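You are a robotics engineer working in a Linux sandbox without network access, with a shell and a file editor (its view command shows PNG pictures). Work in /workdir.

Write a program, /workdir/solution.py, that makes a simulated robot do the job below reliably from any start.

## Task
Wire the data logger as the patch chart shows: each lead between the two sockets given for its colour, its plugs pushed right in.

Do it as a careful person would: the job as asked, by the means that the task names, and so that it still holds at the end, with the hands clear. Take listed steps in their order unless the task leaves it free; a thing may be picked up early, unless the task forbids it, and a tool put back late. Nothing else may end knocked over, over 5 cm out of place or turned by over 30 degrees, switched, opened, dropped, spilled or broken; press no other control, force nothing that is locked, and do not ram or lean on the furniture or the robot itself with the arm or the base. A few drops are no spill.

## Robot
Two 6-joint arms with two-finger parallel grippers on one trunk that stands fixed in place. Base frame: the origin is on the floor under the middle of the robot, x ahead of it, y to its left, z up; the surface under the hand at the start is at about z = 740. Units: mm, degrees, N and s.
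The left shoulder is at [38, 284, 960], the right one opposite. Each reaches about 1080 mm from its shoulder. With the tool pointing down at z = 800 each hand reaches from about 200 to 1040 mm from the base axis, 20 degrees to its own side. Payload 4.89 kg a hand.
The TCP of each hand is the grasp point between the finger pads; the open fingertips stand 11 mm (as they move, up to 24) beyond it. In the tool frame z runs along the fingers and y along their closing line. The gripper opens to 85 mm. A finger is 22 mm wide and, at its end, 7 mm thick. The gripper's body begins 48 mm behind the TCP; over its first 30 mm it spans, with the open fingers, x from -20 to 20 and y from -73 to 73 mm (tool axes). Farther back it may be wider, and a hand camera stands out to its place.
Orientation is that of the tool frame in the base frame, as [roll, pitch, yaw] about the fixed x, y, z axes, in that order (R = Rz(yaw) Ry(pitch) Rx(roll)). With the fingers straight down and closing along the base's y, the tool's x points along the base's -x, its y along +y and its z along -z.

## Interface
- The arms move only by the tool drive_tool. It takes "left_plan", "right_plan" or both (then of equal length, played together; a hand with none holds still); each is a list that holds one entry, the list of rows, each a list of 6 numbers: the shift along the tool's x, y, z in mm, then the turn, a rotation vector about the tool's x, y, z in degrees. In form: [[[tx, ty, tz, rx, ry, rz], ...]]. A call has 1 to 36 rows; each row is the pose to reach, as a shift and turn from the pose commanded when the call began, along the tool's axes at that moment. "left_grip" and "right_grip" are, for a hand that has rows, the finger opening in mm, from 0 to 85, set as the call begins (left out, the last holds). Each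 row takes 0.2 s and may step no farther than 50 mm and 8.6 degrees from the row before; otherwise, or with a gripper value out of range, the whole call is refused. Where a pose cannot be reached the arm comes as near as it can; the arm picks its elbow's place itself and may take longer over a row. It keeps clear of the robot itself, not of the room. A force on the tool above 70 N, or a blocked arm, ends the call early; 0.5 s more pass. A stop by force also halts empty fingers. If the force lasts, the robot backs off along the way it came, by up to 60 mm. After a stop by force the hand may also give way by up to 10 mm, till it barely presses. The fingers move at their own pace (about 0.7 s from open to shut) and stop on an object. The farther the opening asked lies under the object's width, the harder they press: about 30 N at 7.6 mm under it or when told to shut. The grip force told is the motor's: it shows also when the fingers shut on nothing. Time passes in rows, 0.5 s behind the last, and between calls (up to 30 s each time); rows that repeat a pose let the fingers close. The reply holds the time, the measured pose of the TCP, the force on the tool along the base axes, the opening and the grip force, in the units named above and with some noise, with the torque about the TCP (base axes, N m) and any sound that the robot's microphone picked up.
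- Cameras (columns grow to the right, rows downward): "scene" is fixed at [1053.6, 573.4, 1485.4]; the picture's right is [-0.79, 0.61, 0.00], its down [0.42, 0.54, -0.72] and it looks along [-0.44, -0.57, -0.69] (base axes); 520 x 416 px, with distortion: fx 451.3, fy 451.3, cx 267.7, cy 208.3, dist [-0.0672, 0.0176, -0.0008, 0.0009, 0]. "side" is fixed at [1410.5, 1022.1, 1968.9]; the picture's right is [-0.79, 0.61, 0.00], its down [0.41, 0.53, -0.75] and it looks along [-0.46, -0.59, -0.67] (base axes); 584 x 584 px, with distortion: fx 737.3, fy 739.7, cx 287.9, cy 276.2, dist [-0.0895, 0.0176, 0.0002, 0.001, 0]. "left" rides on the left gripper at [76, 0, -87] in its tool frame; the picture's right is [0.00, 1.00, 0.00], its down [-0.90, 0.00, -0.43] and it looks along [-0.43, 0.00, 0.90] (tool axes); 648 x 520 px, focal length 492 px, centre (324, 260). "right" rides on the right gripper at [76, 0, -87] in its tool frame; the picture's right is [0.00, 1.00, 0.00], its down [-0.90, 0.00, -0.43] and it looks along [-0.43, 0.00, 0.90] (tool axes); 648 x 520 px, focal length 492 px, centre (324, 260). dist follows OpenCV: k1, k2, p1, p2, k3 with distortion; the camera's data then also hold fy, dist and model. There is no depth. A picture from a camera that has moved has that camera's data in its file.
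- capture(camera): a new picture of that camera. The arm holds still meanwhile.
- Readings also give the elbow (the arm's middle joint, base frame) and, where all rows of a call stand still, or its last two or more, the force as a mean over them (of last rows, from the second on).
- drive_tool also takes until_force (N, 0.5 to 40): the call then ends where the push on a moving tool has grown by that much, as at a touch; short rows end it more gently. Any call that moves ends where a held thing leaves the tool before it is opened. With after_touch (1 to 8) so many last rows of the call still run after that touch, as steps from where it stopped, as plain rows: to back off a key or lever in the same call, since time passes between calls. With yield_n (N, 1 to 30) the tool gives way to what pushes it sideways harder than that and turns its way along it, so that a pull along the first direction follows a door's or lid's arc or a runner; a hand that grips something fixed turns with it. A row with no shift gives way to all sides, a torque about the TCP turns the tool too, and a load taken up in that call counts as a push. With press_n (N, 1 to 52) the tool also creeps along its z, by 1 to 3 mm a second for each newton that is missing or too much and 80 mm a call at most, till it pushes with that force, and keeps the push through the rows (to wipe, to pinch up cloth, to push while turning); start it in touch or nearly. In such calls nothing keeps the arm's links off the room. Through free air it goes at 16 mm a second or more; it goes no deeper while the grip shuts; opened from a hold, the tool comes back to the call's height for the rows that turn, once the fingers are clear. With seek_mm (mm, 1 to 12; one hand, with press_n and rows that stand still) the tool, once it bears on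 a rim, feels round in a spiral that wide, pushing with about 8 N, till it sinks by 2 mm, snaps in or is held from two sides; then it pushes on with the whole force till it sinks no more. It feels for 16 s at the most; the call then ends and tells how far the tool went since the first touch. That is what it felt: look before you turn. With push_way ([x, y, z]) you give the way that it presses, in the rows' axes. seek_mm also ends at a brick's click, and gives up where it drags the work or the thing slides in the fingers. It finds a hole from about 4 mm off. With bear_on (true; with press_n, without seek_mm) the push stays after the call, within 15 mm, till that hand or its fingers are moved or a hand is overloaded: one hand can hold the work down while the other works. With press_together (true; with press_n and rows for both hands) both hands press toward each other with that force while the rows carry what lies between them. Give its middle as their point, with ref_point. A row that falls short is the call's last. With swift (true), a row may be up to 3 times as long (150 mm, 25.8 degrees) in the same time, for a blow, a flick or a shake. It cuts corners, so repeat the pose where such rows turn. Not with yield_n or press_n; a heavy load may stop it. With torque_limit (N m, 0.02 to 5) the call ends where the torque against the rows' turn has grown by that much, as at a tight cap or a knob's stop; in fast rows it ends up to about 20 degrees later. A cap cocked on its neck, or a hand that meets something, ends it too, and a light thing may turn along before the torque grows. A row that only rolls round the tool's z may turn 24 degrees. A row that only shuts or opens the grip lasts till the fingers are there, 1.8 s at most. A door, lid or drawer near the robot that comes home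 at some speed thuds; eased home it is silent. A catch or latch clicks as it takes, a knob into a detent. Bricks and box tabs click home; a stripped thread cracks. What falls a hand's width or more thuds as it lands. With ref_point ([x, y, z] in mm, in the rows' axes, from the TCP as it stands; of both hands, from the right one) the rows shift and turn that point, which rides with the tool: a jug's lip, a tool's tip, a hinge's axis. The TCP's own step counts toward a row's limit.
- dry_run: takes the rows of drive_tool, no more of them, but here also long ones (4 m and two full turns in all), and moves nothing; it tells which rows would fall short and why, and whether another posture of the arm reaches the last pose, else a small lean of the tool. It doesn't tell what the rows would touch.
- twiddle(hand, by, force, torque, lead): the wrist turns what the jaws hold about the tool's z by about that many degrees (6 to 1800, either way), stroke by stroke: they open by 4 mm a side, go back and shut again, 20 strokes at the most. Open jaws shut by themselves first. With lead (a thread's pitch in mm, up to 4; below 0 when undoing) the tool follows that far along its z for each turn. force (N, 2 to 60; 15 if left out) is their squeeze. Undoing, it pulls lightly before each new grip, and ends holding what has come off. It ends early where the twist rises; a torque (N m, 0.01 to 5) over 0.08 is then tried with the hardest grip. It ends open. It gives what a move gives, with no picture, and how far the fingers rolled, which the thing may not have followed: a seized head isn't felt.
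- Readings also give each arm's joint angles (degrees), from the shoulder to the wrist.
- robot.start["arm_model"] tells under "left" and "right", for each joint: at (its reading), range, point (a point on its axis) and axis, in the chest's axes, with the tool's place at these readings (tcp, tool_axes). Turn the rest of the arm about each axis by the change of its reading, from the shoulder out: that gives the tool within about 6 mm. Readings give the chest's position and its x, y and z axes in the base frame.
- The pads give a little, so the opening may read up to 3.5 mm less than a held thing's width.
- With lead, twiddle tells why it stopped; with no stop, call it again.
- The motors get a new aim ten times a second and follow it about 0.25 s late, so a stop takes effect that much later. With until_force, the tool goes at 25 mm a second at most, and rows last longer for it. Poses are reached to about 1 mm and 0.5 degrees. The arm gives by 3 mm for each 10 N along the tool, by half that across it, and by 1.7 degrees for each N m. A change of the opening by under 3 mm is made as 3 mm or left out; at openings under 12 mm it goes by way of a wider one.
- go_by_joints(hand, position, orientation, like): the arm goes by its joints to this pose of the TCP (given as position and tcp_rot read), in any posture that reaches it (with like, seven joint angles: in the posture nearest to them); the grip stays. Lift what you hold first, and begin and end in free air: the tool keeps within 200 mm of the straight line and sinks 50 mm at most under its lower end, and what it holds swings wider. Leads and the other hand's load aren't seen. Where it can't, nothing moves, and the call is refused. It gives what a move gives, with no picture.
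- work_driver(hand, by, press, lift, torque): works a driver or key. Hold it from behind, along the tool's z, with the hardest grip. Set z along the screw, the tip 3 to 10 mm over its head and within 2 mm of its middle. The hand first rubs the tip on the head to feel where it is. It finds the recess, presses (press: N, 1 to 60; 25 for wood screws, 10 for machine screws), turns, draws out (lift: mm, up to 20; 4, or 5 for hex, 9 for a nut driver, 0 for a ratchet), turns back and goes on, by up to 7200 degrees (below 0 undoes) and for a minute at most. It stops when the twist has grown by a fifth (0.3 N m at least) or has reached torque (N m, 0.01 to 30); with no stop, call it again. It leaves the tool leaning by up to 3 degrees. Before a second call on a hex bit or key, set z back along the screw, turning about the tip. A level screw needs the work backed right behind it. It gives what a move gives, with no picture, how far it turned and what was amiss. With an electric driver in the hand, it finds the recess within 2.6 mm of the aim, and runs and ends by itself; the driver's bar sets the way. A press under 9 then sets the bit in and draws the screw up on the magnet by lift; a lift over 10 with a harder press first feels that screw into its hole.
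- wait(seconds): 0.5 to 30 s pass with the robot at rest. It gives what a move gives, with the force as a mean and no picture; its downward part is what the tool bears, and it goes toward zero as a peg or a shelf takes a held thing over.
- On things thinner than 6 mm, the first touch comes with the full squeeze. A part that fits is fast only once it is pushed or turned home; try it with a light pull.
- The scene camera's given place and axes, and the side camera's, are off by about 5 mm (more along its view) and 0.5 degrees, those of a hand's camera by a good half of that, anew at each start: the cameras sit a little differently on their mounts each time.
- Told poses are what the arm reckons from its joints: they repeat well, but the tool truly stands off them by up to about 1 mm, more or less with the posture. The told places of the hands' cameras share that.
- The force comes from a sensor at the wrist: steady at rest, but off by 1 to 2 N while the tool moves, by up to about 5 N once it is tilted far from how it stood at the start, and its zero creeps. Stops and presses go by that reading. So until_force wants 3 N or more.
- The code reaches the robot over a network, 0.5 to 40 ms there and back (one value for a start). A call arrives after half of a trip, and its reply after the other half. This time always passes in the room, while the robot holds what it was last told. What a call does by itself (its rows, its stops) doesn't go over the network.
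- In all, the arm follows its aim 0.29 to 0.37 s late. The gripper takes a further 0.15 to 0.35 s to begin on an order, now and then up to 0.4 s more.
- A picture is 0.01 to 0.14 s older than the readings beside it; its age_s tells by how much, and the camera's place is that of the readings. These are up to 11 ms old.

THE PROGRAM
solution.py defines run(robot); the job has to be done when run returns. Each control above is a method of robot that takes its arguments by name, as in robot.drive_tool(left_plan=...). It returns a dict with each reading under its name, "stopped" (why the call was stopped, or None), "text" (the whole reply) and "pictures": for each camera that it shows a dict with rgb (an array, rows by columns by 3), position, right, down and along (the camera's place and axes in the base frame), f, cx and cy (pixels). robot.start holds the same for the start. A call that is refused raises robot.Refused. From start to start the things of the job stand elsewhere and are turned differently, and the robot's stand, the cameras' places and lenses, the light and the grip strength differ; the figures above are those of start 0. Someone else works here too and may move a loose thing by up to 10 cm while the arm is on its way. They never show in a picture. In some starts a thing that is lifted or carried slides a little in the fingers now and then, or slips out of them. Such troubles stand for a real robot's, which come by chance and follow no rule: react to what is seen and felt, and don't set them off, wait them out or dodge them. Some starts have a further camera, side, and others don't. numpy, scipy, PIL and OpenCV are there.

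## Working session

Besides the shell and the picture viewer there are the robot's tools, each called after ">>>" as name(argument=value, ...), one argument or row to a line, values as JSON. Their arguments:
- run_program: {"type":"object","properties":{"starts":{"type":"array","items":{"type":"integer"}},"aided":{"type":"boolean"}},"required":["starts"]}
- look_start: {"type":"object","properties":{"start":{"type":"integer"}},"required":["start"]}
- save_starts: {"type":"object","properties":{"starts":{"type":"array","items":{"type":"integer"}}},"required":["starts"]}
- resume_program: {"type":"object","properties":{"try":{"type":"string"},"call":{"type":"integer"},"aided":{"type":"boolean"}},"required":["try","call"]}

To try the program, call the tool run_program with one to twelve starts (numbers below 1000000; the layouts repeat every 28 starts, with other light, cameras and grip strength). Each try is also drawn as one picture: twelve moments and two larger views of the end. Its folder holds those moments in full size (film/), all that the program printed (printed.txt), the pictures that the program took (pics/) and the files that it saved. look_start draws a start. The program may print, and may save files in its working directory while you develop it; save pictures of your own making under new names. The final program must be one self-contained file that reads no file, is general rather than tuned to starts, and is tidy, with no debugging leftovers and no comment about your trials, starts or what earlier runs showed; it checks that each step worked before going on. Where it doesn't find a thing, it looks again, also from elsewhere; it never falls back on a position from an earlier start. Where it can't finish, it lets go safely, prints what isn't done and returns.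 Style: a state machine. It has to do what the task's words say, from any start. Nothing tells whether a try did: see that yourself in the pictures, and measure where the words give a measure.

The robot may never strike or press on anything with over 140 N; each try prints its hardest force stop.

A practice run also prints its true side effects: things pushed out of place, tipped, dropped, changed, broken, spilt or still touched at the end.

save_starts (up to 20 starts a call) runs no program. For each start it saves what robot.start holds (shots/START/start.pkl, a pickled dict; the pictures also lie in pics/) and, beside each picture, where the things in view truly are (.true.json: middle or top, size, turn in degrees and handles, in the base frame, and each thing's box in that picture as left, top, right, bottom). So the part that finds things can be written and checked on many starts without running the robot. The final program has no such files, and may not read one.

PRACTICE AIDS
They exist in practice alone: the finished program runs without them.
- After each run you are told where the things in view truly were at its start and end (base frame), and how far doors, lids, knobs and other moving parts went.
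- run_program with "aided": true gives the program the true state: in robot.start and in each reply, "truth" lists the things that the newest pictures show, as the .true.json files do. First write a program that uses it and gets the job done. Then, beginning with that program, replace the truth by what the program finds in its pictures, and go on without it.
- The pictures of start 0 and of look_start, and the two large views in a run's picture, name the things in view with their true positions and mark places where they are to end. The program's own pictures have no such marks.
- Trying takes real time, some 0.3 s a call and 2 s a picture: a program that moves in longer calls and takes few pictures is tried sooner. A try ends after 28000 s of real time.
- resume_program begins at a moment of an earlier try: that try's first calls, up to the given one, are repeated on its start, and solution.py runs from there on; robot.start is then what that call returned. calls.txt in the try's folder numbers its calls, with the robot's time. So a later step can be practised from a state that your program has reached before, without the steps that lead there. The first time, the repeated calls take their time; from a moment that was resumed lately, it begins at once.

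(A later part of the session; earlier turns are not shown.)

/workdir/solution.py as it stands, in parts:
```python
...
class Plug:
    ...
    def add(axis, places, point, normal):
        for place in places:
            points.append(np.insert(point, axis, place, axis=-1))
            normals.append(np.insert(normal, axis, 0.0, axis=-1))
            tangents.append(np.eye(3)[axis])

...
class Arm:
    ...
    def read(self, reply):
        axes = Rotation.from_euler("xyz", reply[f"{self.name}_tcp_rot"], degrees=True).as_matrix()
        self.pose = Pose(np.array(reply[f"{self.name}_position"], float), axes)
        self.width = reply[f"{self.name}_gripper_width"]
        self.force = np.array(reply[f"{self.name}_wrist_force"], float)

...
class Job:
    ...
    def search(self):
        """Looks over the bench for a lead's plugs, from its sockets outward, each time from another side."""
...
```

>>> run_program(
  starts=[224,225,226,227,230,232,233,234],
)

```text
start 224: the program ran to its end; ended at 1472 s after 640 calls; force stops 0; side effects: none; picture: runs/026_start224/film.png
truly, at the start (base frame, mm): green lead middle [940.0, 157.0, 743.0]; green plug middle [974.0, 39.0, 747.0], turned -178.0 degrees; green plug middle [922.0, 39.0, 747.0], turned -176.0 degrees; yellow lead middle [877.0, 190.0, 742.0]; yellow plug middle [879.0, 77.0, 747.0], turned 165.0 degrees; yellow plug middle [828.0, 72.0, 747.0], turned 170.0 degrees; blue lead middle [771.0, 100.0, 743.0]; blue plug middle [767.0, -21.0, 747.0], turned 165.0 degrees; blue plug middle [716.0, -8.0, 747.0], turned 165.0 degrees; red lead middle [667.0, 112.0, 743.0]; red plug middle [665.0, -9.0, 747.0], turned 166.0 degrees; red plug middle [614.0, 3.0, 747.0], turned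 166.0 degrees; purple lead middle [548.0, 83.0, 743.0]; purple plug middle [572.0, -36.0, 747.0], turned 179.0 degrees; purple plug middle [520.0, -35.0, 747.0], turned 179.0 degrees; orange lead middle [496.0, 181.0, 743.0]
truly, at the end (base frame, mm): green lead middle [780.0, 13.0, 777.0]; green plug middle [894.0, -83.0, 772.0], turned 180.0 degrees; green plug middle [650.0, -83.0, 772.0], turned 180.0 degrees; yellow lead middle [854.0, 27.0, 753.0]; yellow plug middle [936.0, -83.0, 772.0], turned -180.0 degrees; yellow plug middle [776.0, -83.0, 772.0], turned 180.0 degrees; blue lead middle [771.0, 28.0, 754.0]; blue plug middle [852.0, -83.0, 772.0], turned -180.0 degrees; blue plug middle [692.0, -83.0, 772.0], turned 180.0 degrees; red lead middle [854.0, -2.0, 768.0]; red plug middle [734.0, -83.0, 772.0], turned 180.0 degrees; red plug middle [978.0, -83.0, 772.0], turned -180.0 degrees; purple lead middle [485.0, 33.0, 755.0]; purple plug middle [524.0, -83.0, 772.0], turned -180.0 degrees; purple plug middle [447.0, -83.0, 772.0], turned 180.0 degrees; orange lead middle [504.0, 23.0, 761.0]
DROP 51 shift [928.8 109.9 803.6]
DROP 80 carry [738.4  57.1 923.5]
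DROP 284 lift [624.   15.8 768.9]
leant 0 refused 0 seated 14 picks 21 sim 1472.4 real 2140

start 225: the program ran to its end; ended at 1150 s after 531 calls; force stops 0; side effects: none; picture: runs/026_start225/film.png
truly, at the start (base frame, mm): green lead middle [900.0, 208.0, 741.0]; green plug middle [966.0, 106.0, 747.0], turned -160.0 degrees; green plug middle [917.0, 88.0, 747.0], turned -160.0 degrees; yellow lead middle [869.0, 118.0, 743.0]; yellow plug middle [912.0, 2.0, 747.0], turned 178.0 degrees; yellow plug middle [860.0, 4.0, 747.0], turned 178.0 degrees; blue lead middle [696.0, 115.0, 744.0]; blue plug middle [779.0, 27.0, 747.0], turned -154.0 degrees; blue plug middle [734.0, 0.0, 747.0], turned -149.0 degrees; red lead middle [670.0, 120.0, 746.0]; red plug middle [683.0, -1.0, 747.0], turned 173.0 degrees; red plug middle [631.0, 6.0, 747.0], turned 174.0 degrees; purple lead middle [589.0, 140.0, 743.0]; purple plug middle [573.0, 20.0, 747.0], turned 160.0 degrees; purple plug middle [524.0, 38.0, 747.0], turned 160.0 degrees; orange lead middle [428.0, 159.0, 743.0]
truly, at the end (base frame, mm): green lead middle [773.0, 4.0, 768.0]; green plug middle [650.0, -83.0, 772.0], turned 180.0 degrees; green plug middle [894.0, -83.0, 772.0], turned -180.0 degrees; yellow lead middle [844.0, 26.0, 755.0]; yellow plug middle [936.0, -83.0, 772.0], turned -180.0 degrees; yellow plug middle [776.0, -83.0, 772.0], turned 180.0 degrees; blue lead middle [770.0, 28.0, 755.0]; blue plug middle [852.0, -83.0, 772.0], turned -180.0 degrees; blue plug middle [692.0, -83.0, 772.0], turned 180.0 degrees; red lead middle [862.0, -20.0, 768.0]; red plug middle [734.0, -83.0, 772.0], turned 0.0 degrees; red plug middle [978.0, -83.0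, 772.0], turned 0.0 degrees; purple lead middle [486.0, 33.0, 755.0]; purple plug middle [524.0, -83.0, 772.0], turned -180.0 degrees; purple plug middle [447.0, -83.0, 772.0], turned 180.0 degrees; orange lead middle [504.0, 23.0, 759.0]
DROP 33 lift [861.1  25.3 768.5]
DROP 267 carry [909.5 108.1 800. ]
leant 0 refused 0 seated 14 picks 16 sim 1149.6 real 1755

start 226: the program ran to its end; ended at 1102 s after 550 calls; force stops 0; side effects: none; picture: runs/026_start226/film.png
truly, at the start (base frame, mm): green lead middle [980.0, 99.0, 743.0]; green plug middle [1010.0, -18.0, 747.0], turned -178.0 degrees; green plug middle [958.0, -20.0, 747.0], turned -178.0 degrees; yellow lead middle [888.0, 88.0, 743.0]; yellow plug middle [884.0, -33.0, 747.0], turned 166.0 degrees; yellow plug middle [834.0, -20.0, 747.0], turned 166.0 degrees; blue lead middle [791.0, 137.0, 743.0]; blue plug middle [777.0, 17.0, 747.0], turned 161.0 degrees; blue plug middle [728.0, 34.0, 747.0], turned 161.0 degrees; red lead middle [620.0, 128.0, 743.0]; red plug middle [667.0, 16.0, 747.0], turned -170.0 degrees; red plug middle [616.0, 7.0, 747.0], turned -170.0 degrees; purple lead middle [556.0, 96.0, 743.0]; purple plug middle [580.0, -22.0, 747.0], turned 179.0 degrees; purple plug middle [528.0, -21.0, 747.0], turned 179.0 degrees; orange lead middle [387.0, 115.0, 743.0]
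truly, at the end (base frame, mm): green lead middle [773.0, 3.0, 769.0]; green plug middle [650.0, -83.0, 772.0], turned 180.0 degrees; green plug middle [894.0, -83.0, 772.0], turned -180.0 degrees; yellow lead middle [856.0, 28.0, 755.0]; yellow plug middle [936.0, -83.0, 772.0], turned -180.0 degrees; yellow plug middle [776.0, -83.0, 772.0], turned 180.0 degrees; blue lead middle [770.0, 28.0, 755.0]; blue plug middle [852.0, -83.0, 772.0], turned -180.0 degrees; blue plug middle [692.0, -83.0, 772.0], turned 180.0 degrees; red lead middle [861.0, 13.0, 762.0]; red plug middle [978.0, -83.0, 772.0], turned -180.0 degrees; red plug middle [734.0, -83.0, 772.0], turned 137.0 degrees; purple lead middle [487.0, 33.0, 755.0]; purple plug middle [524.0, -83.0, 772.0], turned 180.0 degrees; purple plug middle [447.0, -83.0, 772.0], turned 180.0 degrees; orange lead middle [505.0, 23.0, 759.0]
leant 0 refused 0 seated 14 picks 18 sim 1101.7 real 1663

start 227: the program ran to its end; ended at 1234 s after 601 calls; force stops 0; side effects: none; picture: runs/026_start227/film.png
truly, at the start (base frame, mm): green lead middle [903.0, 96.0, 743.0]; green plug middle [976.0, -1.0, 747.0], turned -156.0 degrees; green plug middle [929.0, -23.0, 747.0], turned -156.0 degrees; yellow lead middle [850.0, 98.0, 744.0]; yellow plug middle [866.0, -24.0, 747.0], turned -178.0 degrees; yellow plug middle [816.0, -15.0, 747.0], turned 175.0 degrees; blue lead middle [766.0, 96.0, 743.0]; blue plug middle [769.0, -25.0, 747.0], turned 172.0 degrees; blue plug middle [719.0, -15.0, 747.0], turned 167.0 degrees; red lead middle [644.0, 96.0, 743.0]; red plug middle [667.0, -23.0, 747.0], turned -180.0 degrees; red plug middle [615.0, -23.0, 747.0], turned 180.0 degrees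; purple lead middle [571.0, 93.0, 743.0]; purple plug middle [576.0, -29.0, 747.0], turned 168.0 degrees; purple plug middle [525.0, -18.0, 747.0], turned 168.0 degrees; orange lead middle [422.0, 124.0, 743.0]
truly, at the end (base frame, mm): green lead middle [780.0, 13.0, 770.0]; green plug middle [894.0, -83.0, 772.0], turned 180.0 degrees; green plug middle [650.0, -83.0, 772.0], turned 180.0 degrees; yellow lead middle [854.0, 27.0, 753.0]; yellow plug middle [936.0, -83.0, 772.0], turned -180.0 degrees; yellow plug middle [776.0, -83.0, 772.0], turned 180.0 degrees; blue lead middle [768.0, 27.0, 754.0]; blue plug middle [852.0, -83.0, 772.0], turned -180.0 degrees; blue plug middle [692.0, -83.0, 772.0], turned 180.0 degrees; red lead middle [853.0, -2.0, 767.0]; red plug middle [734.0, -83.0, 772.0], turned 180.0 degrees; red plug middle [978.0, -83.0, 772.0], turned -180.0 degrees; purple lead middle [485.0, 33.0, 755.0]; purple plug middle [524.0, -83.0, 772.0], turned -180.0 degrees; purple plug middle [447.0, -83.0, 772.0], turned 180.0 degrees; orange lead middle [506.0, 23.0, 759.0]
DROP 143 lift [717.6  32.7 767.1]
DROP 401 lift [529.2   2.6 768.6]
leant 0 refused 0 seated 14 picks 20 sim 1234.1 real 1862

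start 230: the program ran to its end; ended at 1454 s after 659 calls; force stops 0; side effects: none; picture: runs/026_start230/film.png
truly, at the start (base frame, mm): green lead middle [1040.0, 184.0, 743.0]; green plug middle [1015.0, 66.0, 747.0], turned 156.0 degrees; green plug middle [967.0, 87.0, 747.0], turned 156.0 degrees; yellow lead middle [904.0, 176.0, 743.0]; yellow plug middle [890.0, 56.0, 747.0], turned 161.0 degrees; yellow plug middle [841.0, 73.0, 747.0], turned 161.0 degrees; blue lead middle [738.0, 136.0, 743.0]; blue plug middle [768.0, 19.0, 747.0], turned -178.0 degrees; blue plug middle [716.0, 17.0, 747.0], turned -178.0 degrees; red lead middle [616.0, 148.0, 743.0]; red plug middle [668.0, 37.0, 747.0], turned -167.0 degrees; red plug middle [618.0, 28.0, 747.0], turned -170.0 degrees; purple lead middle [573.0, 150.0, 746.0]; purple plug middle [573.0, 26.0, 747.0], turned 172.0 degrees; purple plug middle [523.0, 43.0, 747.0], turned 166.0 degrees; orange lead middle [504.0, 134.0, 744.0]
truly, at the end (base frame, mm): green lead middle [777.0, 63.0, 761.0]; green plug middle [894.0, -33.0, 772.0], turned -180.0 degrees; green plug middle [650.0, -33.0, 772.0], turned 133.0 degrees; yellow lead middle [856.0, 78.0, 755.0]; yellow plug middle [936.0, -33.0, 772.0], turned -180.0 degrees; yellow plug middle [776.0, -33.0, 772.0], turned 180.0 degrees; blue lead middle [771.0, 78.0, 755.0]; blue plug middle [852.0, -33.0, 772.0], turned -180.0 degrees; blue plug middle [692.0, -33.0, 772.0], turned 180.0 degrees; red lead middle [858.0, 64.0, 760.0]; red plug middle [978.0, -33.0, 772.0], turned -180.0 degrees; red plug middle [734.0, -33.0, 772.0], turned 180.0 degrees; purple lead middle [487.0, 83.0, 754.0]; purple plug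 middle [524.0, -33.0, 772.0], turned 180.0 degrees; purple plug middle [447.0, -33.0, 772.0], turned 180.0 degrees; orange lead middle [505.0, 72.0, 757.0]
DROP 159 carry [851.9  55.1 837.5]
DROP 276 carry [734.9  52.4 837.4]
DROP 311 lift [777.8 167.3 768.7]
leant 0 refused 0 seated 14 picks 21 sim 1454.2 real 2123

start 232: the program ran to its end; ended at 959 s after 493 calls; force stops 0; side effects: none; picture: runs/026_start232/film.png
truly, at the start (base frame, mm): green lead middle [968.0, 252.0, 743.0]; green plug middle [1016.0, 141.0, 747.0], turned -169.0 degrees; green plug middle [965.0, 131.0, 747.0], turned -169.0 degrees; yellow lead middle [876.0, 218.0, 743.0]; yellow plug middle [903.0, 100.0, 747.0], turned -180.0 degrees; yellow plug middle [851.0, 99.0, 747.0], turned -180.0 degrees; blue lead middle [761.0, 212.0, 743.0]; blue plug middle [768.0, 91.0, 747.0], turned 170.0 degrees; blue plug middle [716.0, 99.0, 747.0], turned 170.0 degrees; red lead middle [669.0, 212.0, 743.0]; red plug middle [674.0, 90.0, 747.0], turned 170.0 degrees; red plug middle [623.0, 99.0, 747.0], turned 170.0 degrees; purple lead middle [533.0, 231.0, 743.0]; purple plug middle [576.0, 118.0, 747.0], turned -171.0 degrees; purple plug middle [524.0, 110.0, 747.0], turned -172.0 degrees; orange lead middle [464.0, 279.0, 743.0]
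truly, at the end (base frame, mm): green lead middle [780.0, 108.0, 779.0]; green plug middle [650.0, 17.0, 772.0], turned -180.0 degrees; green plug middle [894.0, 17.0, 772.0], turned 180.0 degrees; yellow lead middle [871.0, 121.0, 767.0]; yellow plug middle [936.0, 17.0, 772.0], turned 180.0 degrees; yellow plug middle [776.0, 17.0, 772.0], turned 180.0 degrees; blue lead middle [772.0, 128.0, 754.0]; blue plug middle [852.0, 17.0, 772.0], turned -180.0 degrees; blue plug middle [692.0, 17.0, 772.0], turned 180.0 degrees; red lead middle [852.0, 98.0, 768.0]; red plug middle [734.0, 17.0, 772.0], turned 180.0 degrees; red plug middle [978.0, 17.0, 772.0], turned -180.0 degrees; purple lead middle [487.0, 133.0, 755.0]; purple plug middle [524.0, 17.0, 772.0], turned -180.0 degrees; purple plug middle [447.0, 17.0, 772.0], turned 180.0 degrees; orange lead middle [503.0, 122.0, 761.0]
DROP 31 shift [771.7 113.3 799.6]
leant 0 refused 0 seated 14 picks 16 sim 959.0 real 1523

start 233: the simulator could not run this start; take another

start 234: the program ran to its end; ended at 1585 s after 717 calls; force stops 0; side effects: none; picture: runs/026_start234/film.png
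truly, at the start (base frame, mm): green lead middle [932.0, 135.0, 743.0]; green plug middle [972.0, 21.0, 747.0], turned -173.0 degrees; green plug middle [920.0, 15.0, 747.0], turned -173.0 degrees; yellow lead middle [866.0, 181.0, 743.0]; yellow plug middle [877.0, 60.0, 747.0], turned 173.0 degrees; yellow plug middle [826.0, 67.0, 747.0], turned 173.0 degrees; blue lead middle [710.0, 146.0, 743.0]; blue plug middle [768.0, 39.0, 747.0], turned -164.0 degrees; blue plug middle [718.0, 25.0, 747.0], turned -164.0 degrees; red lead middle [631.0, 160.0, 743.0]; red plug middle [673.0, 47.0, 747.0], turned -172.0 degrees; red plug middle [622.0, 40.0, 747.0], turned -172.0 degrees; purple lead middle [549.0, 168.0, 743.0]; purple plug middle [577.0, 51.0, 747.0], turned -179.0 degrees; purple plug middle [525.0, 50.0, 747.0], turned -179.0 degrees; orange lead middle [421.0, 173.0, 743.0]
truly, at the end (base frame, mm): green lead middle [774.0, 64.0, 762.0]; green plug middle [894.0, -33.0, 772.0], turned -180.0 degrees; green plug middle [650.0, -33.0, 772.0], turned -180.0 degrees; yellow lead middle [854.0, 78.0, 754.0]; yellow plug middle [936.0, -33.0, 772.0], turned -180.0 degrees; yellow plug middle [776.0, -33.0, 772.0], turned 180.0 degrees; blue lead middle [773.0, 78.0, 756.0]; blue plug middle [852.0, -33.0, 772.0], turned -180.0 degrees; blue plug middle [692.0, -33.0, 772.0], turned 180.0 degrees; red lead middle [857.0, 36.0, 766.0]; red plug middle [978.0, -33.0, 772.0], turned 0.0 degrees; red plug middle [734.0, -33.0, 772.0], turned 180.0 degrees; purple lead middle [485.0, 83.0, 755.0]; purple plug middle [524.0, -33.0, 772.0], turned -180.0 degrees; purple plug middle [447.0, -33.0, 772.0], turned 180.0 degrees; orange lead middle [505.0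, 73.0, 759.0]
DROP 243 carry [733.5  54.2 837.6]
DROP 505 shift [456.   40.4 798.1]
DROP 590 carry [404.5  53.4 838. ]
leant 0 refused 0 seated 14 picks 20 sim 1585.3 real 2321
```

```bash
cd /workdir && cp -r src dev/src_026 && cat src/b_view.py src/c_row.py src/d_chart.py
```

```text
# ---------------------------------------------------------------- pictures

class View:
    """A hand camera's picture. `mount` corrects the told place: a shift and a turn in the camera's own axes."""

    def __init__(self, picture, mount=np.zeros(6), opening=85.0):
        self.rgb, self.opening = np.asarray(picture["rgb"], np.float32), opening
        self.focus, self.centre = picture["f"], np.array([picture["cx"], picture["cy"]]) - 0.5
        self.told_position = np.asarray(picture["position"], float)
        self.told_axes = Rotation.from_matrix(
            np.column_stack([picture["right"], picture["down"], picture["along"]])).as_matrix()
        self.remount(mount)

    def remount(self, mount):
        self.position = self.told_position + self.told_axes @ mount[:3]
        self.axes = self.told_axes @ Rotation.from_rotvec(mount[3:], degrees=True).as_matrix()

    def project(self, points):
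        local = (points - self.position) @ self.axes
        return self.centre + self.focus * local[..., :2] / np.maximum(local[..., 2:], 1.0)

    def shows(self, points, margin=2):
        pixels = self.project(points)
        return np.all((pixels >= margin) & (pixels < np.array(self.rgb.shape[1::-1]) - 1 - margin), axis=-1)

    def hides(self, points):
        """Whether the hand's own fingers stand before points."""
        tool = self.told_axes @ CAMERA_AXES.T
        eye, rays = CAMERA_PLACE + (self.position - self.told_position) @ tool, (points - self.position) @ tool
        hidden = np.zeros(points.shape[:-1], bool)
        for x in np.linspace(-12, 12, 7):
            _, y, z = np.moveaxis(eye + rays * (x - eye[0]) / np.minimum(rays[..., :1], -1e-6), -1, 0)
            back, aside = fingertip(self.opening) - z, np.abs(y) - self.opening / 2
            hidden |= (back > 0) & (aside > -1) & (aside < 13 + np.maximum(0.6 * back, 2.5 * (back - 35)))
        return hidden

    def rays(self, pixels):
        flat = (np.asarray(pixels, float) - self.centre) / self.focus
        return np.concatenate([flat, np.ones_like(flat[..., :1])], axis=-1) @ self.axes.T

    def on_level(self, pixels, z):
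        rays = self.rays(pixels)
        return self.position + rays * (z - self.position[2]) / np.minimum(rays[..., 2:], -1e-3)

    def sample(self, image, points):
        """The image's values at points in space."""
        return sample(image, self.project(points))

    @cached_property
    def tones(self):
        """The colours on a scale where an edge is as strong in the shade as in the light."""
        return np.log(cv2.GaussianBlur(self.rgb, (0, 0), 0.8) + 30.0)

    @cached_property
    def edges(self):
        """For each pixel, how clearly an edge passes, as a vector at twice the angle of its normal."""
        dx, dy = (cv2.Sobel(self.tones, cv2.CV_32F, *order, scale=1 / 8) for order in ((1, 0), (0, 1)))
        xx, yy, xy = (dx * dx).sum(axis=2), (dy * dy).sum(axis=2), (dx * dy).sum(axis=2)
        return cv2.GaussianBlur(np.dstack([xx - yy, 2 * xy]) / (xx + yy + 0.04 ** 2)[..., None], (0, 0), 1.0)

    @cached_property
    def balanced(self):
        """The colours without the cast, which shows on the grey things that fill most of a picture."""
        pixels = self.rgb[::4, ::4].reshape(-1, 3)
        pale = pixels[(pixels.min(axis=1) > np.maximum(40, 0.75 * pixels.max(axis=1))) & (pixels.max(axis=1) < 250)]
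        cast = np.median(pale / pale.mean(axis=1, keepdims=True), axis=0) if len(pale) > 500 else np.ones(3)
        smooth = cv2.GaussianBlur(self.rgb, (0, 0), 0.6)
        return (smooth / (1 + (cast - 1) * np.clip((255 - smooth.min(axis=2, keepdims=True)) / 15, 0, 1))).astype("f4")

    @cached_property
    def light(self):
        return self.tones.max(axis=2)

    @cached_property
    def vivid(self):
        """From 0 where a pixel is grey to 1 where it has a strong colour."""
        top = self.balanced.max(axis=2)
        spread = (top - self.balanced.min(axis=2)) / np.interp(top, (0, 235, 255), (25, 260, 170)).astype("f4")
        return np.clip((spread - 0.12) / 0.18, 0, 1)

    @cached_property
    def nearest_hue(self):
        hue = cv2.cvtColor(self.balanced, cv2.COLOR_RGB2HSV)[..., :1]
        return np.abs(wrap(hue - np.array(list(HUES.values()), np.float32))).argmin(axis=2)

    def painted(self, colour):
        """From 0 to 1, how surely a pixel has this colour; none is surely grey."""
        return self.vivid * (self.nearest_hue == COLOURS.index(colour))

    def foreign(self, colour):
        """From 0 to 1, how surely a pixel has another lead's colour; a highlight shifts the hue and doesn't count."""
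        return (self.vivid - self.painted(colour)) * (self.rgb.min(axis=2) < 150)

    @cached_property
    def glare(self):
        """1 where the picture is too bright to show anything."""
        return cv2.GaussianBlur((self.rgb.min(axis=2) > 235).astype(np.float32), (0, 0), 1.0) ** 3


def sample(image, pixels):
    flat = pixels.reshape(-1, 2).astype(np.float32)
    count = len(flat)
    flat = np.resize(flat, (-(-count // 1024), 1024, 2))
    values = cv2.remap(image, flat, None, cv2.INTER_LINEAR, borderMode=cv2.BORDER_REPLICATE)
    return values.reshape(-1, *image.shape[2:])[:count].reshape(pixels.shape[:-1] + image.shape[2:])


def grid(origin, across, down, columns, rows):
    """Points of a plane, as an array of rows by columns."""
    return origin + np.multiply.outer(rows, down)[:, None] + np.multiply.outer(columns, across)[None]


def peak_shift(before, peak, after):
    """Where a parabola through three values has its top, from the middle one."""
    return np.clip(0.5 * (before - after) / np.minimum(before - 2 * peak + after, -1e-9), -1, 1)


# ---------------------------------------------------------------- the row of sockets

@dataclass
class Row:
    """The first socket's middle, and the heading of the way into the sockets."""
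    first: np.ndarray
    yaw: float

    @property
    def inward(self):
        return direction(self.yaw)

    @property
    def rightward(self):
        return np.cross(self.inward, UP)

    @property
    def sockets(self):
        return self.first + np.outer(SOCKET_STEPS, self.rightward)

    @property
    def bench(self):
        return self.first[2] - SOCKET_HEIGHT

    def point(self, along, out, height):
        """A place given along the row, out from its front and over the bench."""
        return self.first + along * self.rightward - out * self.inward + (height - SOCKET_HEIGHT) * UP

    def along(self, points):
        return (points - self.first) @ self.rightward

    def out(self, points):
        return (self.first - points) @ self.inward

    def distance(self, points):
        """How far points lie from the block that the boxes make together."""
        local = np.stack([self.along(points), self.out(points), points[..., 2] - self.bench], axis=-1)
        nearest = np.clip(local, (-BOX_END, -BOX_DEPTH, 0), (SOCKET_STEPS[-1] + BOX_END, 0, BOX_HEIGHT))
        return np.linalg.norm(local - nearest, axis=-1)

    def hides(self, points, eye):
        """Whether the boxes stand between the eye and points."""
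        rays = (eye - points) / (eye[2] - points[..., 2:])
        return np.any([self.distance(points + rays * rise) < 2 for rise in range(0, 64, 8)], axis=0)


def ring_spots(view):
    """Pixels at the middle of light ovals with a dark hole."""
    grey = cv2.GaussianBlur(view.rgb.mean(axis=2), (0, 0), 0.6)
    spots = []
    for level in np.geomspace(30, 220, 16):
        outlines, tree = cv2.findContours((grey > level).astype(np.uint8), cv2.RETR_CCOMP, cv2.CHAIN_APPROX_NONE)
        for outline, (_, _, child, _) in zip(outlines, tree[0] if outlines else []):
            if child < 0 or tree[0][child][0] >= 0 or not 16 < len(outline) < 300:
                continue
            middle, (short, long), _ = cv2.fitEllipse(outline)
            area, hole = cv2.contourArea(outline), outlines[child][:, 0]
            if (abs(area / (np.pi * short * long / 4 + 1) - 1) < 0.08 and long < 2.5 * short
                    and cv2.contourArea(hole) < 0.45 * area and length(hole.mean(axis=0) - middle) < 0.12 * long
                    and all(length(spot - middle) > 4 for spot in spots)):
                spots.append(np.array(middle))
    return np.reshape(spots, (-1, 2))


def find_row(view):
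    """The row that explains most rings in a picture, or None where too few fit."""
    spots = view.on_level(ring_spots(view), BENCH_Z + SOCKET_HEIGHT)
    best, most = None, 8
    for first, second in itertools.permutations(spots, 2):
        span = length(second - first)
        if (second - first) @ view.axes[:, 0] < 0 or not 110 < span < 140:
            continue
        for start in SOCKET_STEPS:
            places = first + np.outer(SOCKET_STEPS - start, second - first) / 126.0
            gaps = np.linalg.norm(places[:, None] - spots, axis=2)
            found = gaps.min(axis=1) < 6
            if found.sum() > most:
                best, most = (SOCKET_STEPS[found], spots[gaps.argmin(axis=1)[found]]), found.sum()
    if best is None:
        return None
    way, first = np.polyfit(*best, 1)
    return Row(view.position + (first - view.position) / length(way), heading(np.cross(UP, way)))


def measure_rings(view, row, reach=6.0):
    """For each socket whose ring shows within `reach` of where the row has it: the pixel of its middle."""
    step, half = 0.25, RING_RADIUS + 2
    radii = np.hypot(*np.meshgrid(*[np.arange(-half, half + step / 2, step)] * 2))
    pattern = cv2.GaussianBlur(((radii < RING_RADIUS) & (radii > HOLE_RADIUS)).astype(np.float32), (0, 0), 2)
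    offsets = np.arange(-half - reach, half + reach + step / 2, step)
    grey, found = view.rgb.mean(axis=2), {}
    for index, socket in enumerate(row.sockets):
        facing = unit(socket - view.position) @ row.inward
        if facing < 0.2 or not view.shows(grid(socket, row.rightward, UP, [-half, half], [-half, half])).all():
            continue
        patch = view.sample(grey, grid(socket, row.rightward, -UP, offsets, offsets))
        fit = cv2.matchTemplate(patch, pattern, cv2.TM_CCOEFF_NORMED)
        down, across = np.unravel_index(fit.argmax(), fit.shape)
        if fit.max() > 0.8 and 0 < min(down, across) and max(down, across) < len(fit) - 1:
            shift = np.array([across + peak_shift(*fit[down, across - 1:across + 2]),
                              down + peak_shift(*fit[down - 1:down + 2, across])]) * step - reach
            found[index] = view.project(socket + shift[0] * row.rightward - shift[1] * UP)
    return found


def fit_row(sightings, row, mount, free_row=True):
    """Fits the row and the camera's mount to the rings seen in several pictures; each may be a little misplaced."""
    def unpack(values):
        return (Row(values[:3], values[3]) if free_row else row), values[4:10], values[10:].reshape(-1, 6)

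    def misfit(values):
        trial, trial_mount, slips = unpack(values)
        errors = [trial_mount / [5, 5, 7, 0.6, 0.6, 0.6], (slips / [0.4, 0.4, 0.4, 0.05, 0.05, 0.05]).ravel()]
        for (view, rings), slip in zip(sightings, slips):
            view.remount(trial_mount + slip)
            errors.append((view.project(trial.sockets[list(rings)]) - list(rings.values())).ravel() / 0.25)
        return np.concatenate(errors)

    start = np.concatenate([row.first, [row.yaw], mount, np.zeros(6 * len(sightings))])
    row, mount, _ = unpack(least_squares(misfit, start, loss="soft_l1", f_scale=2.0, max_nfev=30).x)
    for view, _ in sightings:
        view.remount(mount)
    return row, mount


def row_nearby(view, row):
    """The row as this picture has it, which takes out the small error of the arm's posture."""
    rings = measure_rings(view, row, 4.0)
    if not rings:
        return row

    def misfit(shift):
        errors = view.project(row.sockets[list(rings)] + shift) - list(rings.values())
        return np.concatenate([errors.ravel() / 0.8, shift / [1.5, 1.0, 0.8]])

    return Row(row.first + least_squares(misfit, np.zeros(3), loss="soft_l1", f_scale=2.0).x, row.yaw)


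# ---------------------------------------------------------------- the chart

def colour_bars(view, colour):
    """The left and right ends of long, thin, nearly level patches of a colour."""
    mask = (view.painted(colour) > 0.7).astype(np.uint8)
    mask = cv2.morphologyEx(mask, cv2.MORPH_OPEN, np.ones((2, 5), np.uint8), anchor=(2, 0))
    count, labels, sizes, _ = cv2.connectedComponentsWithStats(mask)
    bars = []
    for label in range(1, count):
        if sizes[label, cv2.CC_STAT_WIDTH] > 70:
            pixels = np.argwhere(labels == label)[:, ::-1]
            middle = pixels.mean(axis=0)
            spreads, ways = np.linalg.eigh(np.cov(pixels.T))
            way = ways[:, 1] * np.sign(ways[0, 1])
            if spreads[1] > 80 * spreads[0] and way[0] > 0.9:
                bars.append(middle + np.outer(np.percentile((pixels - middle) @ way, (0.5, 99.5)), way))
    return bars


def on_chart(warp, across, down):
    """Pixels of a grid on the chart, where the drawn leads go across from 0 to 1 and lie one unit apart."""
    return cv2.perspectiveTransform(np.dstack(np.meshgrid(across, down)).astype(float), warp)


def find_chart(view):
    """The warp from the chart to the picture and each colour's line, or None."""
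    def scatter(bars):
        return np.abs(np.diff(sorted(bars, key=lambda bar: bar[0, 1]), axis=0)[:, :, 0]).max()

    choices = list(itertools.product(*(colour_bars(view, colour)[:4] for colour in HUES)))
    if not choices:
        return None
    bars = np.array(min(choices, key=scatter))
    order = np.argsort(bars[:, :, 1].sum(axis=1))
    gaps = np.linalg.norm(np.diff(bars[order].mean(axis=1), axis=0), axis=1)
    lines = np.zeros(len(bars))
    lines[order] = np.cumsum([0, *np.round(gaps / np.median(gaps))])
    places = np.array([(end, line) for line in lines for end in (0, 1)], float)
    warp = cv2.findHomography(places, bars.reshape(-1, 2))[0]
    if warp is None or lines.max() > 6 or len(set(lines)) < len(lines):
        return None
    if np.abs(cv2.perspectiveTransform(places[None], warp)[0] - bars.reshape(-1, 2)).max() > 4:
        return None

    def drawn(line):
        shade = sample(view.light, on_chart(warp, np.linspace(0.2, 0.8, 25), line + np.array([0.0, 0.3])))
        return np.percentile(shade[1] - shade[0], 20)

    grey = max(set(range(int(lines.max()) - 6, 7)) - set(lines), key=drawn)
    return warp, dict(zip(COLOURS, [*lines, grey]))


class Card:
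    """Where the chart stands."""

    def __init__(self, view, warp):
        across, down = np.linspace(0, 1, 3), np.linspace(0, 6, 3)
        pixels = (on_chart(warp, across, down).reshape(-1, 2) - view.centre) / view.focus
        flat = grid(np.zeros(3), *np.diag(CHART_UNITS)[:2], across, down).reshape(-1, 3)
        _, swing, shift = cv2.solvePnP(flat, pixels, np.eye(3), None)
        self.origin, self.axes = view.position + view.axes @ shift.ravel(), view.axes @ cv2.Rodrigues(swing)[0]

    def distance(self, points):
        local = (points - self.origin) @ self.axes
        return np.linalg.norm(local - np.clip(local, *CHART_CORNERS * CHART_UNITS), axis=-1)


def lettering(ink):
    """The writing in the middle of a patch, cut out and brought to one size."""
    ink = cv2.GaussianBlur(ink.astype(np.float32), (0, 0), 1.0)
    ink = ink - cv2.morphologyEx(ink, cv2.MORPH_OPEN, np.ones((31, 31), np.uint8))
    _, _, boxes, _ = cv2.connectedComponentsWithStats((ink > 0.45 * np.percentile(ink, 98)).astype(np.uint8))
    left, top, width, height, _ = boxes[1:].T
    letters = ((height > 0.25 * len(ink)) & (top > 0) & (top + height < len(ink))
               & (left > 0) & (left + width < ink.shape[1]))
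    if not letters.any():
        return np.zeros((32, 128), np.float32)
    rows = slice(int(np.median(top[letters])), int(np.median((top + height)[letters])))
    columns = slice(left[letters].min(), (left + width)[letters].max())
    return cv2.GaussianBlur(cv2.resize(ink[rows, columns], (128, 32), interpolation=cv2.INTER_AREA), (0, 0), 1.2)


def socket_labels(views, row):
    """The writing over each socket from the picture that shows it best, or None where one is in no picture."""
    labels = []
    for socket in row.sockets:
        patch = grid(socket + 29 * UP, row.rightward, -UP, np.arange(-21, 21, 0.25), np.arange(0, 19, 0.25))
        corners = patch[::15, ::33].reshape(-1, 3)
        clear = [view for view in views if view.shows(corners).all() and not view.hides(corners).any()]
        if not clear:
            return None
        view = max(clear, key=lambda view: (socket - view.position) @ row.inward / length(socket - view.position) ** 2)
        labels.append(lettering(view.sample(view.rgb.mean(axis=2), patch)))
    return labels


def match_words(words, labels, first_column):
    """For each word the label that it equals, and by how much that beats the next best reading."""
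    def alike(word, label):
        padded = cv2.copyMakeBorder(word[:, first_column:], 2, 2, 4, 4, cv2.BORDER_REPLICATE)
        return cv2.matchTemplate(padded, label[:, first_column:], cv2.TM_CCOEFF_NORMED).max()

    scores = np.array([[alike(word, label) for label in labels] for word in words])
    lines, chosen = linear_sum_assignment(-scores)
    own = scores[lines, chosen]
    swapped = scores[:, chosen] + scores[:, chosen].T - own - own[:, None]
    return chosen, -swapped[~np.eye(len(own), dtype=bool)].max() * (np.sort(own)[1] > 0.55)


def read_chart(view, warp, lines, labels):
    """Socket by socket the colour that belongs in it, and how clear the reading is."""
    wiring, clarity = {}, np.inf
    for sockets, across, first_column in ((SOURCES, (-0.62, -0.01), 0), (CHANNELS, (1.01, 1.5), 88)):
        words = []
        for line in lines.values():
            pixels = on_chart(warp, np.arange(*across, 1 / 300), line + np.arange(-0.7, 0.5, 1 / 55))
            words.append(lettering(-sample(view.rgb.mean(axis=2), pixels)))
        chosen, margin = match_words(words, [labels[socket] for socket in sockets], first_column)
        wiring.update({sockets[label]: colour for label, colour in zip(chosen, lines)})
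        clarity = min(clarity, margin)
    return tuple(wiring[socket] for socket in sorted(wiring)), clarity
```

```bash
cd /workdir && cat src/e_plug.py; sh dev/build.sh final; python -m pyflakes solution.py 2>&1 | head; python -m pycodestyle --max-line-length=120 solution.py 2>&1 | head
```

```text
# ---------------------------------------------------------------- plugs in pictures

@dataclass
class Plug:
    """The middle of the body's front, and the plug's axes: along the pin, to the left and up. Both may be stacks."""
    front: np.ndarray
    axes: np.ndarray
    colour: str = None

    @property
    def forward(self):
        return self.axes[..., 0]

    def at(self, along):
        return self.front + along * self.forward

    def place(self, points):
        """Points given in the plug's own axes, in the base frame."""
        return self.front[..., None, :] + points @ np.swapaxes(self.axes, -1, -2)

    def moved(self, steps):
        """Shifted along its own axes and turned about the middle of its body."""
        axes = self.axes @ Rotation.from_rotvec(steps[..., 3:], degrees=True).as_matrix()
        return Plug(self.at(-BODY / 2) + steps[..., :3] @ self.axes.T + BODY / 2 * axes[..., 0], axes, self.colour)

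    def pick(self, index):
        return Plug(self.front[index], self.axes[index], self.colour)

    def over(self, points, margin):
        """Whether points lie in the plug or under it."""
        along, left, up = np.moveaxis((points - self.front) @ self.axes, -1, 0)
        half = margin + np.where((along < margin) & (along > -BODY - margin), BODY_HALF, PIN_RADIUS + 0.5)
        return (along < PIN + margin) & (along > -BOOT_END - margin) & (np.abs(left) < half) & (up < half)


def grazing(eye, circles, side):
    """In a cross-section made of circles (x, y, radius): where the eye's ray grazes one side, and the normal there."""
    circles = np.array(circles, float)
    normals = side * unit((circles[:, :2] - eye[..., None, :])[..., ::-1] * [-1, 1])
    points = circles[:, :2] + circles[:, 2:] * normals
    outermost = ((points - circles[:, :2].mean(axis=0)) * normals).sum(axis=-1).argmax(axis=-1)[..., None, None]
    return (np.take_along_axis(values, outermost, axis=-2)[..., 0, :] for values in (points, normals))


def outline(plug, view):
    """Pixels on the plug's silhouette, and the outward normals there: body, then boot, then pin."""
    eye = np.einsum("...i,...ij->...j", view.position - plug.front, plug.axes)
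    core, points, normals, tangents = BODY_HALF - BODY_ROUND, [], [], []

    def add(axis, places, point, normal):
        for place in places:
            points.append(np.insert(point, axis, place, axis=-1))
            normals.append(np.insert(normal, axis, 0.0, axis=-1))
            tangents.append(np.eye(3)[axis])

    section = [(y, z, BODY_ROUND) for y in (core, -core) for z in (core, -core)]
    profile = [(-BODY_ROUND, core, BODY_ROUND), (BODY_ROUND - BODY, core, BODY_ROUND),
               (0, PIN_RADIUS - 0.3, 0), (-BODY, BOOT_RADII[0] - 0.3, 0)]
    for side in (1, -1):
        add(0, np.linspace(-4, 4 - BODY, 6), *grazing(eye[..., 1:], section, side))
    for side in (1, -1):
        add(1, (-2.4, -0.8, 0.8, 2.4), *grazing(eye[..., ::2], profile, side))
    across = unit(eye[..., :0:-1] * [-1, 1])
    for side, share in itertools.product((1, -1), (0.35, 0.6, 0.85)):
        add(0, [-BODY - share * (BOOT_END - BODY)], side * across * np.interp(share, (0, 1), BOOT_RADII), side * across)
    ahead = np.broadcast_to([1.0, 0.0], across.shape)
    add(1, (-0.7, 0.7), ahead * -BOOT_END + [0, CORD_RADIUS], -ahead)
    for side in (1, -1):
        add(0, np.linspace(11, PIN - 3, 5), side * across * PIN_RADIUS, side * across)
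    add(1, (-0.6, 0.6), ahead * PIN + np.sign(PIN - eye[..., :1]) * [0, PIN_RADIUS - 1], ahead)

    points, normals = np.stack(points, axis=-2), np.stack(normals, axis=-2)
    pixels = view.project(plug.place(points))
    across = unit((view.project(plug.place(points + tangents)) - pixels)[..., ::-1] * [-1, 1])
    outward = ((view.project(plug.place(points + normals)) - pixels) * across).sum(axis=-1, keepdims=True)
    return pixels, across * np.sign(outward)


BODY_SIDES, BODY_EDGE, BOOT_EDGE, PIN_EDGE = slice(0, 12), slice(0, 20), slice(20, 28), slice(28, 40)


def likeness(plug, view):
    """About 1 for a plug that shows well: edges along the outline, a body that stands out, a dark boot, a bare pin."""
    pixels, normals = outline(plug, view)
    doubled = np.stack([normals[..., 0] ** 2 - normals[..., 1] ** 2, 2 * normals.prod(axis=-1)], axis=-1)
    glaring = sample(view.glare, pixels)
    edges = ((sample(view.edges, pixels) * doubled).sum(axis=-1) + 0.3 * glaring).mean(axis=-1)

    step = 1.3 * normals * view.focus / np.linalg.norm(plug.front - view.position, axis=-1)[..., None, None]
    inside, outside = (pixels - step)[..., BODY_EDGE, :], (pixels + step)[..., BODY_EDGE, :]
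    coloured = sample(view.vivid, inside) - 0.5 * sample(view.vivid, outside) + 0.3 * glaring[..., BODY_EDGE]
    body = plug.place(np.array([(x, y, 5.5) for x in (-4, -11, -19, -26) for y in (-4.0, 0, 4.0)]))
    top = np.median(view.sample(view.light, body), axis=-1)
    lighter = np.clip((top[..., None] - sample(view.light, outside) - 0.03) / 0.12, -1, 1).mean(axis=-1)
    grey = np.maximum(lighter, 0.6 * view.sample(view.glare, body).mean(axis=-1))
    grey -= 1.5 * view.sample(view.vivid, body).mean(axis=-1)

    boot = plug.place(np.array([(-34, 0, 3), (-36, 0, 2.5), (-38, 0, 2.5)]))
    contrast = top - np.median(view.sample(view.light, boot), axis=-1)
    dark = np.clip(contrast / 0.45, 0, 1) * np.clip(1.5 - view.sample(view.vivid, boot).min(axis=-1), 0, 1)
    painted = view.sample(view.vivid, plug.place(np.array([(x, 0, 1.5) for x in (9, 14, 19, 24)]))).mean(axis=-1)
    return edges + 0.4 * np.maximum(coloured.mean(axis=-1), 0.8 * grey) + 0.2 * dark - 0.15 * painted - 0.1


def best_match(plug, view, *ranges):
    """Of all shifts and turns in these six ranges, the likest."""
    trials = plug.moved(np.array(list(itertools.product(*ranges)), float))
    return trials.pick(likeness(trials, view).argmax())


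def colour_of(plug, view):
    """Judged where the body and the cord are neither shining nor too bright for the camera."""
    pixels, normals = outline(plug, view)
    scale = view.focus / length(plug.front - view.position)
    rim = pixels[BODY_EDGE, None] - normals[BODY_EDGE, None] * (scale * np.array([[0.3], [1.0], [1.8], [2.6]]))
    shown = sample(view.glare, rim).min(axis=1) < 0.5
    if np.sum(sample(view.vivid, rim).max(axis=1) > 0.5) <= 0.45 * shown.sum():
        return "grey"
    cord = view.project(plug.place(np.array([(x, y, 1.0) for x in (-42, -44, -46) for y in (-1, 0, 1)])))
    pixels = np.concatenate([rim.reshape(-1, 2), cord])
    hue, saturation, _ = cv2.cvtColor(sample(view.balanced, pixels)[None], cv2.COLOR_RGB2HSV)[0].T
    weights = saturation ** 2 * np.where(sample(view.rgb, pixels).max(axis=1) < 246, 1.0, 0.05)
    return max(HUES, key=lambda name: (weights * np.exp(-0.5 * (wrap(hue - HUES[name]) / 12) ** 2)).sum())


def edge_offsets(view, colour, pixels, normals, reach):
    """How far out along each normal the plug's edge lies, and how far that can be trusted."""
    offsets = np.arange(-2 * reach, 2 * reach + 0.25, 0.5)
    profiles = sample(view.balanced, pixels[:, None] + normals[:, None] * offsets[:, None])
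    profiles /= profiles.max(axis=(1, 2), keepdims=True) + 30
    if colour != "grey":
        profiles[BODY_SIDES] /= profiles[BODY_SIDES].max(axis=2, keepdims=True) + 0.15
    tint = np.full(3, 1 / 3) if colour == "grey" else np.cos(np.radians(HUES[colour] - np.array([0, 120, 240])))
    levels = profiles.mean(axis=2)
    levels[BODY_EDGE] = -np.maximum.accumulate((profiles[BODY_EDGE] @ tint)[:, ::-1], axis=1)[:, ::-1]
    slopes = levels[:, 2:] - levels[:, :-2]
    slopes[PIN_EDGE] = np.abs(slopes[PIN_EDGE])
    peaks = (slopes[:, 1:-1] >= slopes[:, :-2]) & (slopes[:, 1:-1] > np.maximum(slopes[:, 2:], 0))
    rating = peaks * slopes[:, 1:-1] * np.exp(-0.5 * (offsets[2:-2] / (0.7 * reach)) ** 2)
    lines, best = np.arange(len(pixels)), rating.argmax(axis=1)
    shift = peak_shift(slopes[lines, best], slopes[lines, best + 1], slopes[lines, best + 2])
    trust = rating[lines, best] / (rating[lines, best] + 0.03)
    trust[PIN_EDGE.start:-2] *= 0.3
    trust[BOOT_EDGE.start:BOOT_EDGE.stop - 2] *= 0.6
    return offsets[best + 2] + 0.5 * shift, trust


def fit_plug(plug, views, spread, expected=None):
    """Draws the outline onto the pictures' edges. `spread` tells how far the plug may be from the expected one."""
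    expected, spread = expected or plug, np.asarray(spread, float)
    for reach in (2.5, 2.0, 1.5, 1.2, 1.0):
        off = np.concatenate([(plug.at(-BODY / 2) - expected.at(-BODY / 2)) @ plug.axes,
                              Rotation.from_matrix(expected.axes.T @ plug.axes).as_rotvec(degrees=True)])
        slopes, gaps = [np.diag(1 / spread)], [-off / spread]
        for view in views:
            pixels, normals = outline(plug, view)
            scale = view.focus / length(plug.front - view.position)
            offsets, trust = edge_offsets(view, plug.colour, pixels, normals, max(2.0, reach * scale))
            trust = trust / np.hypot(0.5, offsets / reach ** 2)
            change = ((outline(plug.moved(0.1 * np.eye(6)), view)[0] - pixels) * normals).sum(axis=-1).T / 0.1
            slopes.append(change * trust[:, None])
            gaps.append(offsets * trust)
        plug = plug.moved(np.linalg.lstsq(np.concatenate(slopes), np.concatenate(gaps), rcond=None)[0])
    return plug


def turned_round(plug, view, margin=0.0):
    """The plug end for end where the picture rather shows that, else None. A grey cord can pass for a pin."""
    def rating(trial):
        points = np.array([[(x, y, 2.0) for y in np.arange(-4.5, 5)] for x in (-45, -43, -37, -34)])
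        cord, boot = view.sample(view.light, trial.place(points)).reshape(2, 2, -1).mean(axis=1)
        step = cord[1:-1] - np.max([boot[:-2], boot[1:-1], boot[2:]], axis=0)
        pin = trial.place(np.array([[(x, y, 1.5) for y in (-2, 0, 2)] for x in (14, 18, 22, 26)]))
        painted = view.sample(view.painted(plug.colour), pin).max(axis=1).mean()
        return likeness(trial, view) + step.max() - 0.3 * painted

    turned = plug.moved(np.array([0, 0, 0, 0, 0, 180.0]))
    turned = best_match(turned, view, (-4, -2, 0, 2, 4), (-1.5, 0, 1.5), [0], [0], [0], (-4, 0, 4))
    turned = fit_plug(turned, [view], (3, 3, 0.3, 0.1, 0.5, 8))
    return turned if rating(turned) > rating(plug) + margin else None


def dark_spots(view, row):
    """Places on the bench that are dark over about a boot's size, the darkest first."""
    along, out = np.arange(-200.0, SOCKET_STEPS[-1] + 200), np.arange(-BOX_DEPTH, BENCH_EDGE + 20)
    points = grid(row.point(0, 0, BODY_HALF), row.rightward, -row.inward, along, out)
    light = view.sample(view.light, points)
    dip = cv2.GaussianBlur(light, (0, 0), 5.0) - cv2.GaussianBlur(light, (0, 0), 2.0)
    closed = cv2.morphologyEx(light, cv2.MORPH_CLOSE, np.ones((15, 15), np.uint8)) - light
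    spots = (dip == cv2.dilate(dip, np.ones((5, 5), np.uint8))) & (dip > 0.04) & (closed > 0.15)
    spots = points[spots][np.argsort(-dip[spots])]
    return spots[view.shows(spots, 4) & ~view.hides(spots) & ~row.hides(spots, view.position)][:150]


def in_sight(plug, view, row):
    """Whether the body and the boot show in the picture, with the boot on the bench and the pin outside the boxes."""
    points = plug.place(np.array([(8.0, 0, 0), (-BODY / 2, 0, 0), (3 - BOOT_END, 0, 0)]))
    free = view.shows(points, 20) & ~view.hides(points) & ~row.hides(points, view.position)
    return free.all(axis=-1) & (row.distance(plug.at(PIN - 4)) > 0) & (row.out(plug.at(-BODY - 4)) < BENCH_EDGE)


def lying_likeness(plug, view):
    """The likeness of a plug that lies flat, or else, at a discount, propped up on a cord and rolled over."""
    flat = likeness(plug, view)
    if not 0.45 < flat < 0.75:
        return flat
    propped = best_match(plug, view, (-2, 0, 2), (-1.5, 0, 1.5), [3], (-25, 0, 25, 45), (-10, 0, 10), (-4, 0, 4))
    return max(flat, likeness(fit_plug(propped, [view], (3, 3, 2, 10, 8, 8)), view) - 0.24)


def find_plugs(view, row, known):
    """The plugs that lie on the bench. One that is known to have lain at its place needn't show as well."""
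    def again(plug):
        return any(old.colour == plug.colour and length(old.front - plug.front) < 10 for old in known)

    boots, seeds = dark_spots(view, row), [plug for plug in known if in_sight(plug, view, row)]
    if len(boots):
        axes = level_axes(direction(np.arange(0, 360, 8)))
        trials = Plug(boots[:, None] + (BODY + 4.5) * axes[..., 0], np.broadcast_to(axes, (len(boots), *axes.shape)))
        rating = likeness(trials, view) * in_sight(trials, view, row)
        seeds += [trials.pick((boot, rating[boot].argmax())) for boot in np.argsort(-rating.max(axis=1))[:40]]
    found, plugs = [], []
    for plug in seeds:
        plug = best_match(plug, view, np.arange(-6, 7, 2), np.arange(-4.5, 5, 1.5), [0], [0], [0], (-8, -4, 0, 4, 8))
        plug = fit_plug(replace(plug, colour=colour_of(plug, view)), [view], (3, 3, 0.3, 0.1, 0.5, 8))
        found.append((lying_likeness(plug, view) * in_sight(plug, view, row) + 0.05 * again(plug), plug))
    for rating, plug in sorted(found, key=lambda pair: -pair[0]):
        middle = plug.at(-BODY / 2)
        if rating > 0.58 and not any(length(middle - other.at(-BODY / 2)) < 13 or other.over(plug.at(-BODY - 5), 5.0)
                                     for other in plugs):
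            plug = turned_round(plug, view, 0.08 * again(plug)) or plug
            plug = replace(plug, colour=colour_of(plug, view))
            excuse = max(view.sample(view.glare, middle + BODY_HALF * UP), again(plug))
            if lying_likeness(plug, view) > 0.7 - 0.1 * excuse:
                plugs.append(plug)
    return plugs
2063 solution.py
python3.13: No module named pyflakes
python3.13: No module named pycodestyle
```

```bash
cd /workdir && python - <<'E'
import ast,re,collections
s=open('solution.py').read(); t=ast.parse(s)
names=set()
for n in ast.walk(t):
    if isinstance(n,(ast.FunctionDef,ast.ClassDef)): names.add(n.name)
    if isinstance(n,ast.Name) and isinstance(n.ctx,ast.Store): names.add(n.id)
    if isinstance(n,ast.Attribute) and isinstance(n.ctx,ast.Store): names.add(n.attr)
    if isinstance(n,ast.alias): names.add(n.asname or n.name)
c=collections.Counter(re.findall(r'\w+',s))
print('once:',[n for n in names if c[n]<2])
print([l for l in s.splitlines() if re.search(r'open\(|pickle|truth|debug|TODO|start \d|trial run',l)])
print('triple blanks',len(re.findall(r'\n\n\n\n',s)),'trailing',len(re.findall(r' \n',s)), 'max',max(map(len,s.splitlines())))
E
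cp solution.py dev/solution_final1.py; tail -8 solution.py
```

```text
once: []
[]
triple blanks 0 trailing 0 max 120
                print(f"Not done: the {colour} plug in socket {socket + 1} from the left isn't right in.")


def run(robot):
    job = Job(robot)
    state = job.find_boxes
    while state:
        state = state()
```

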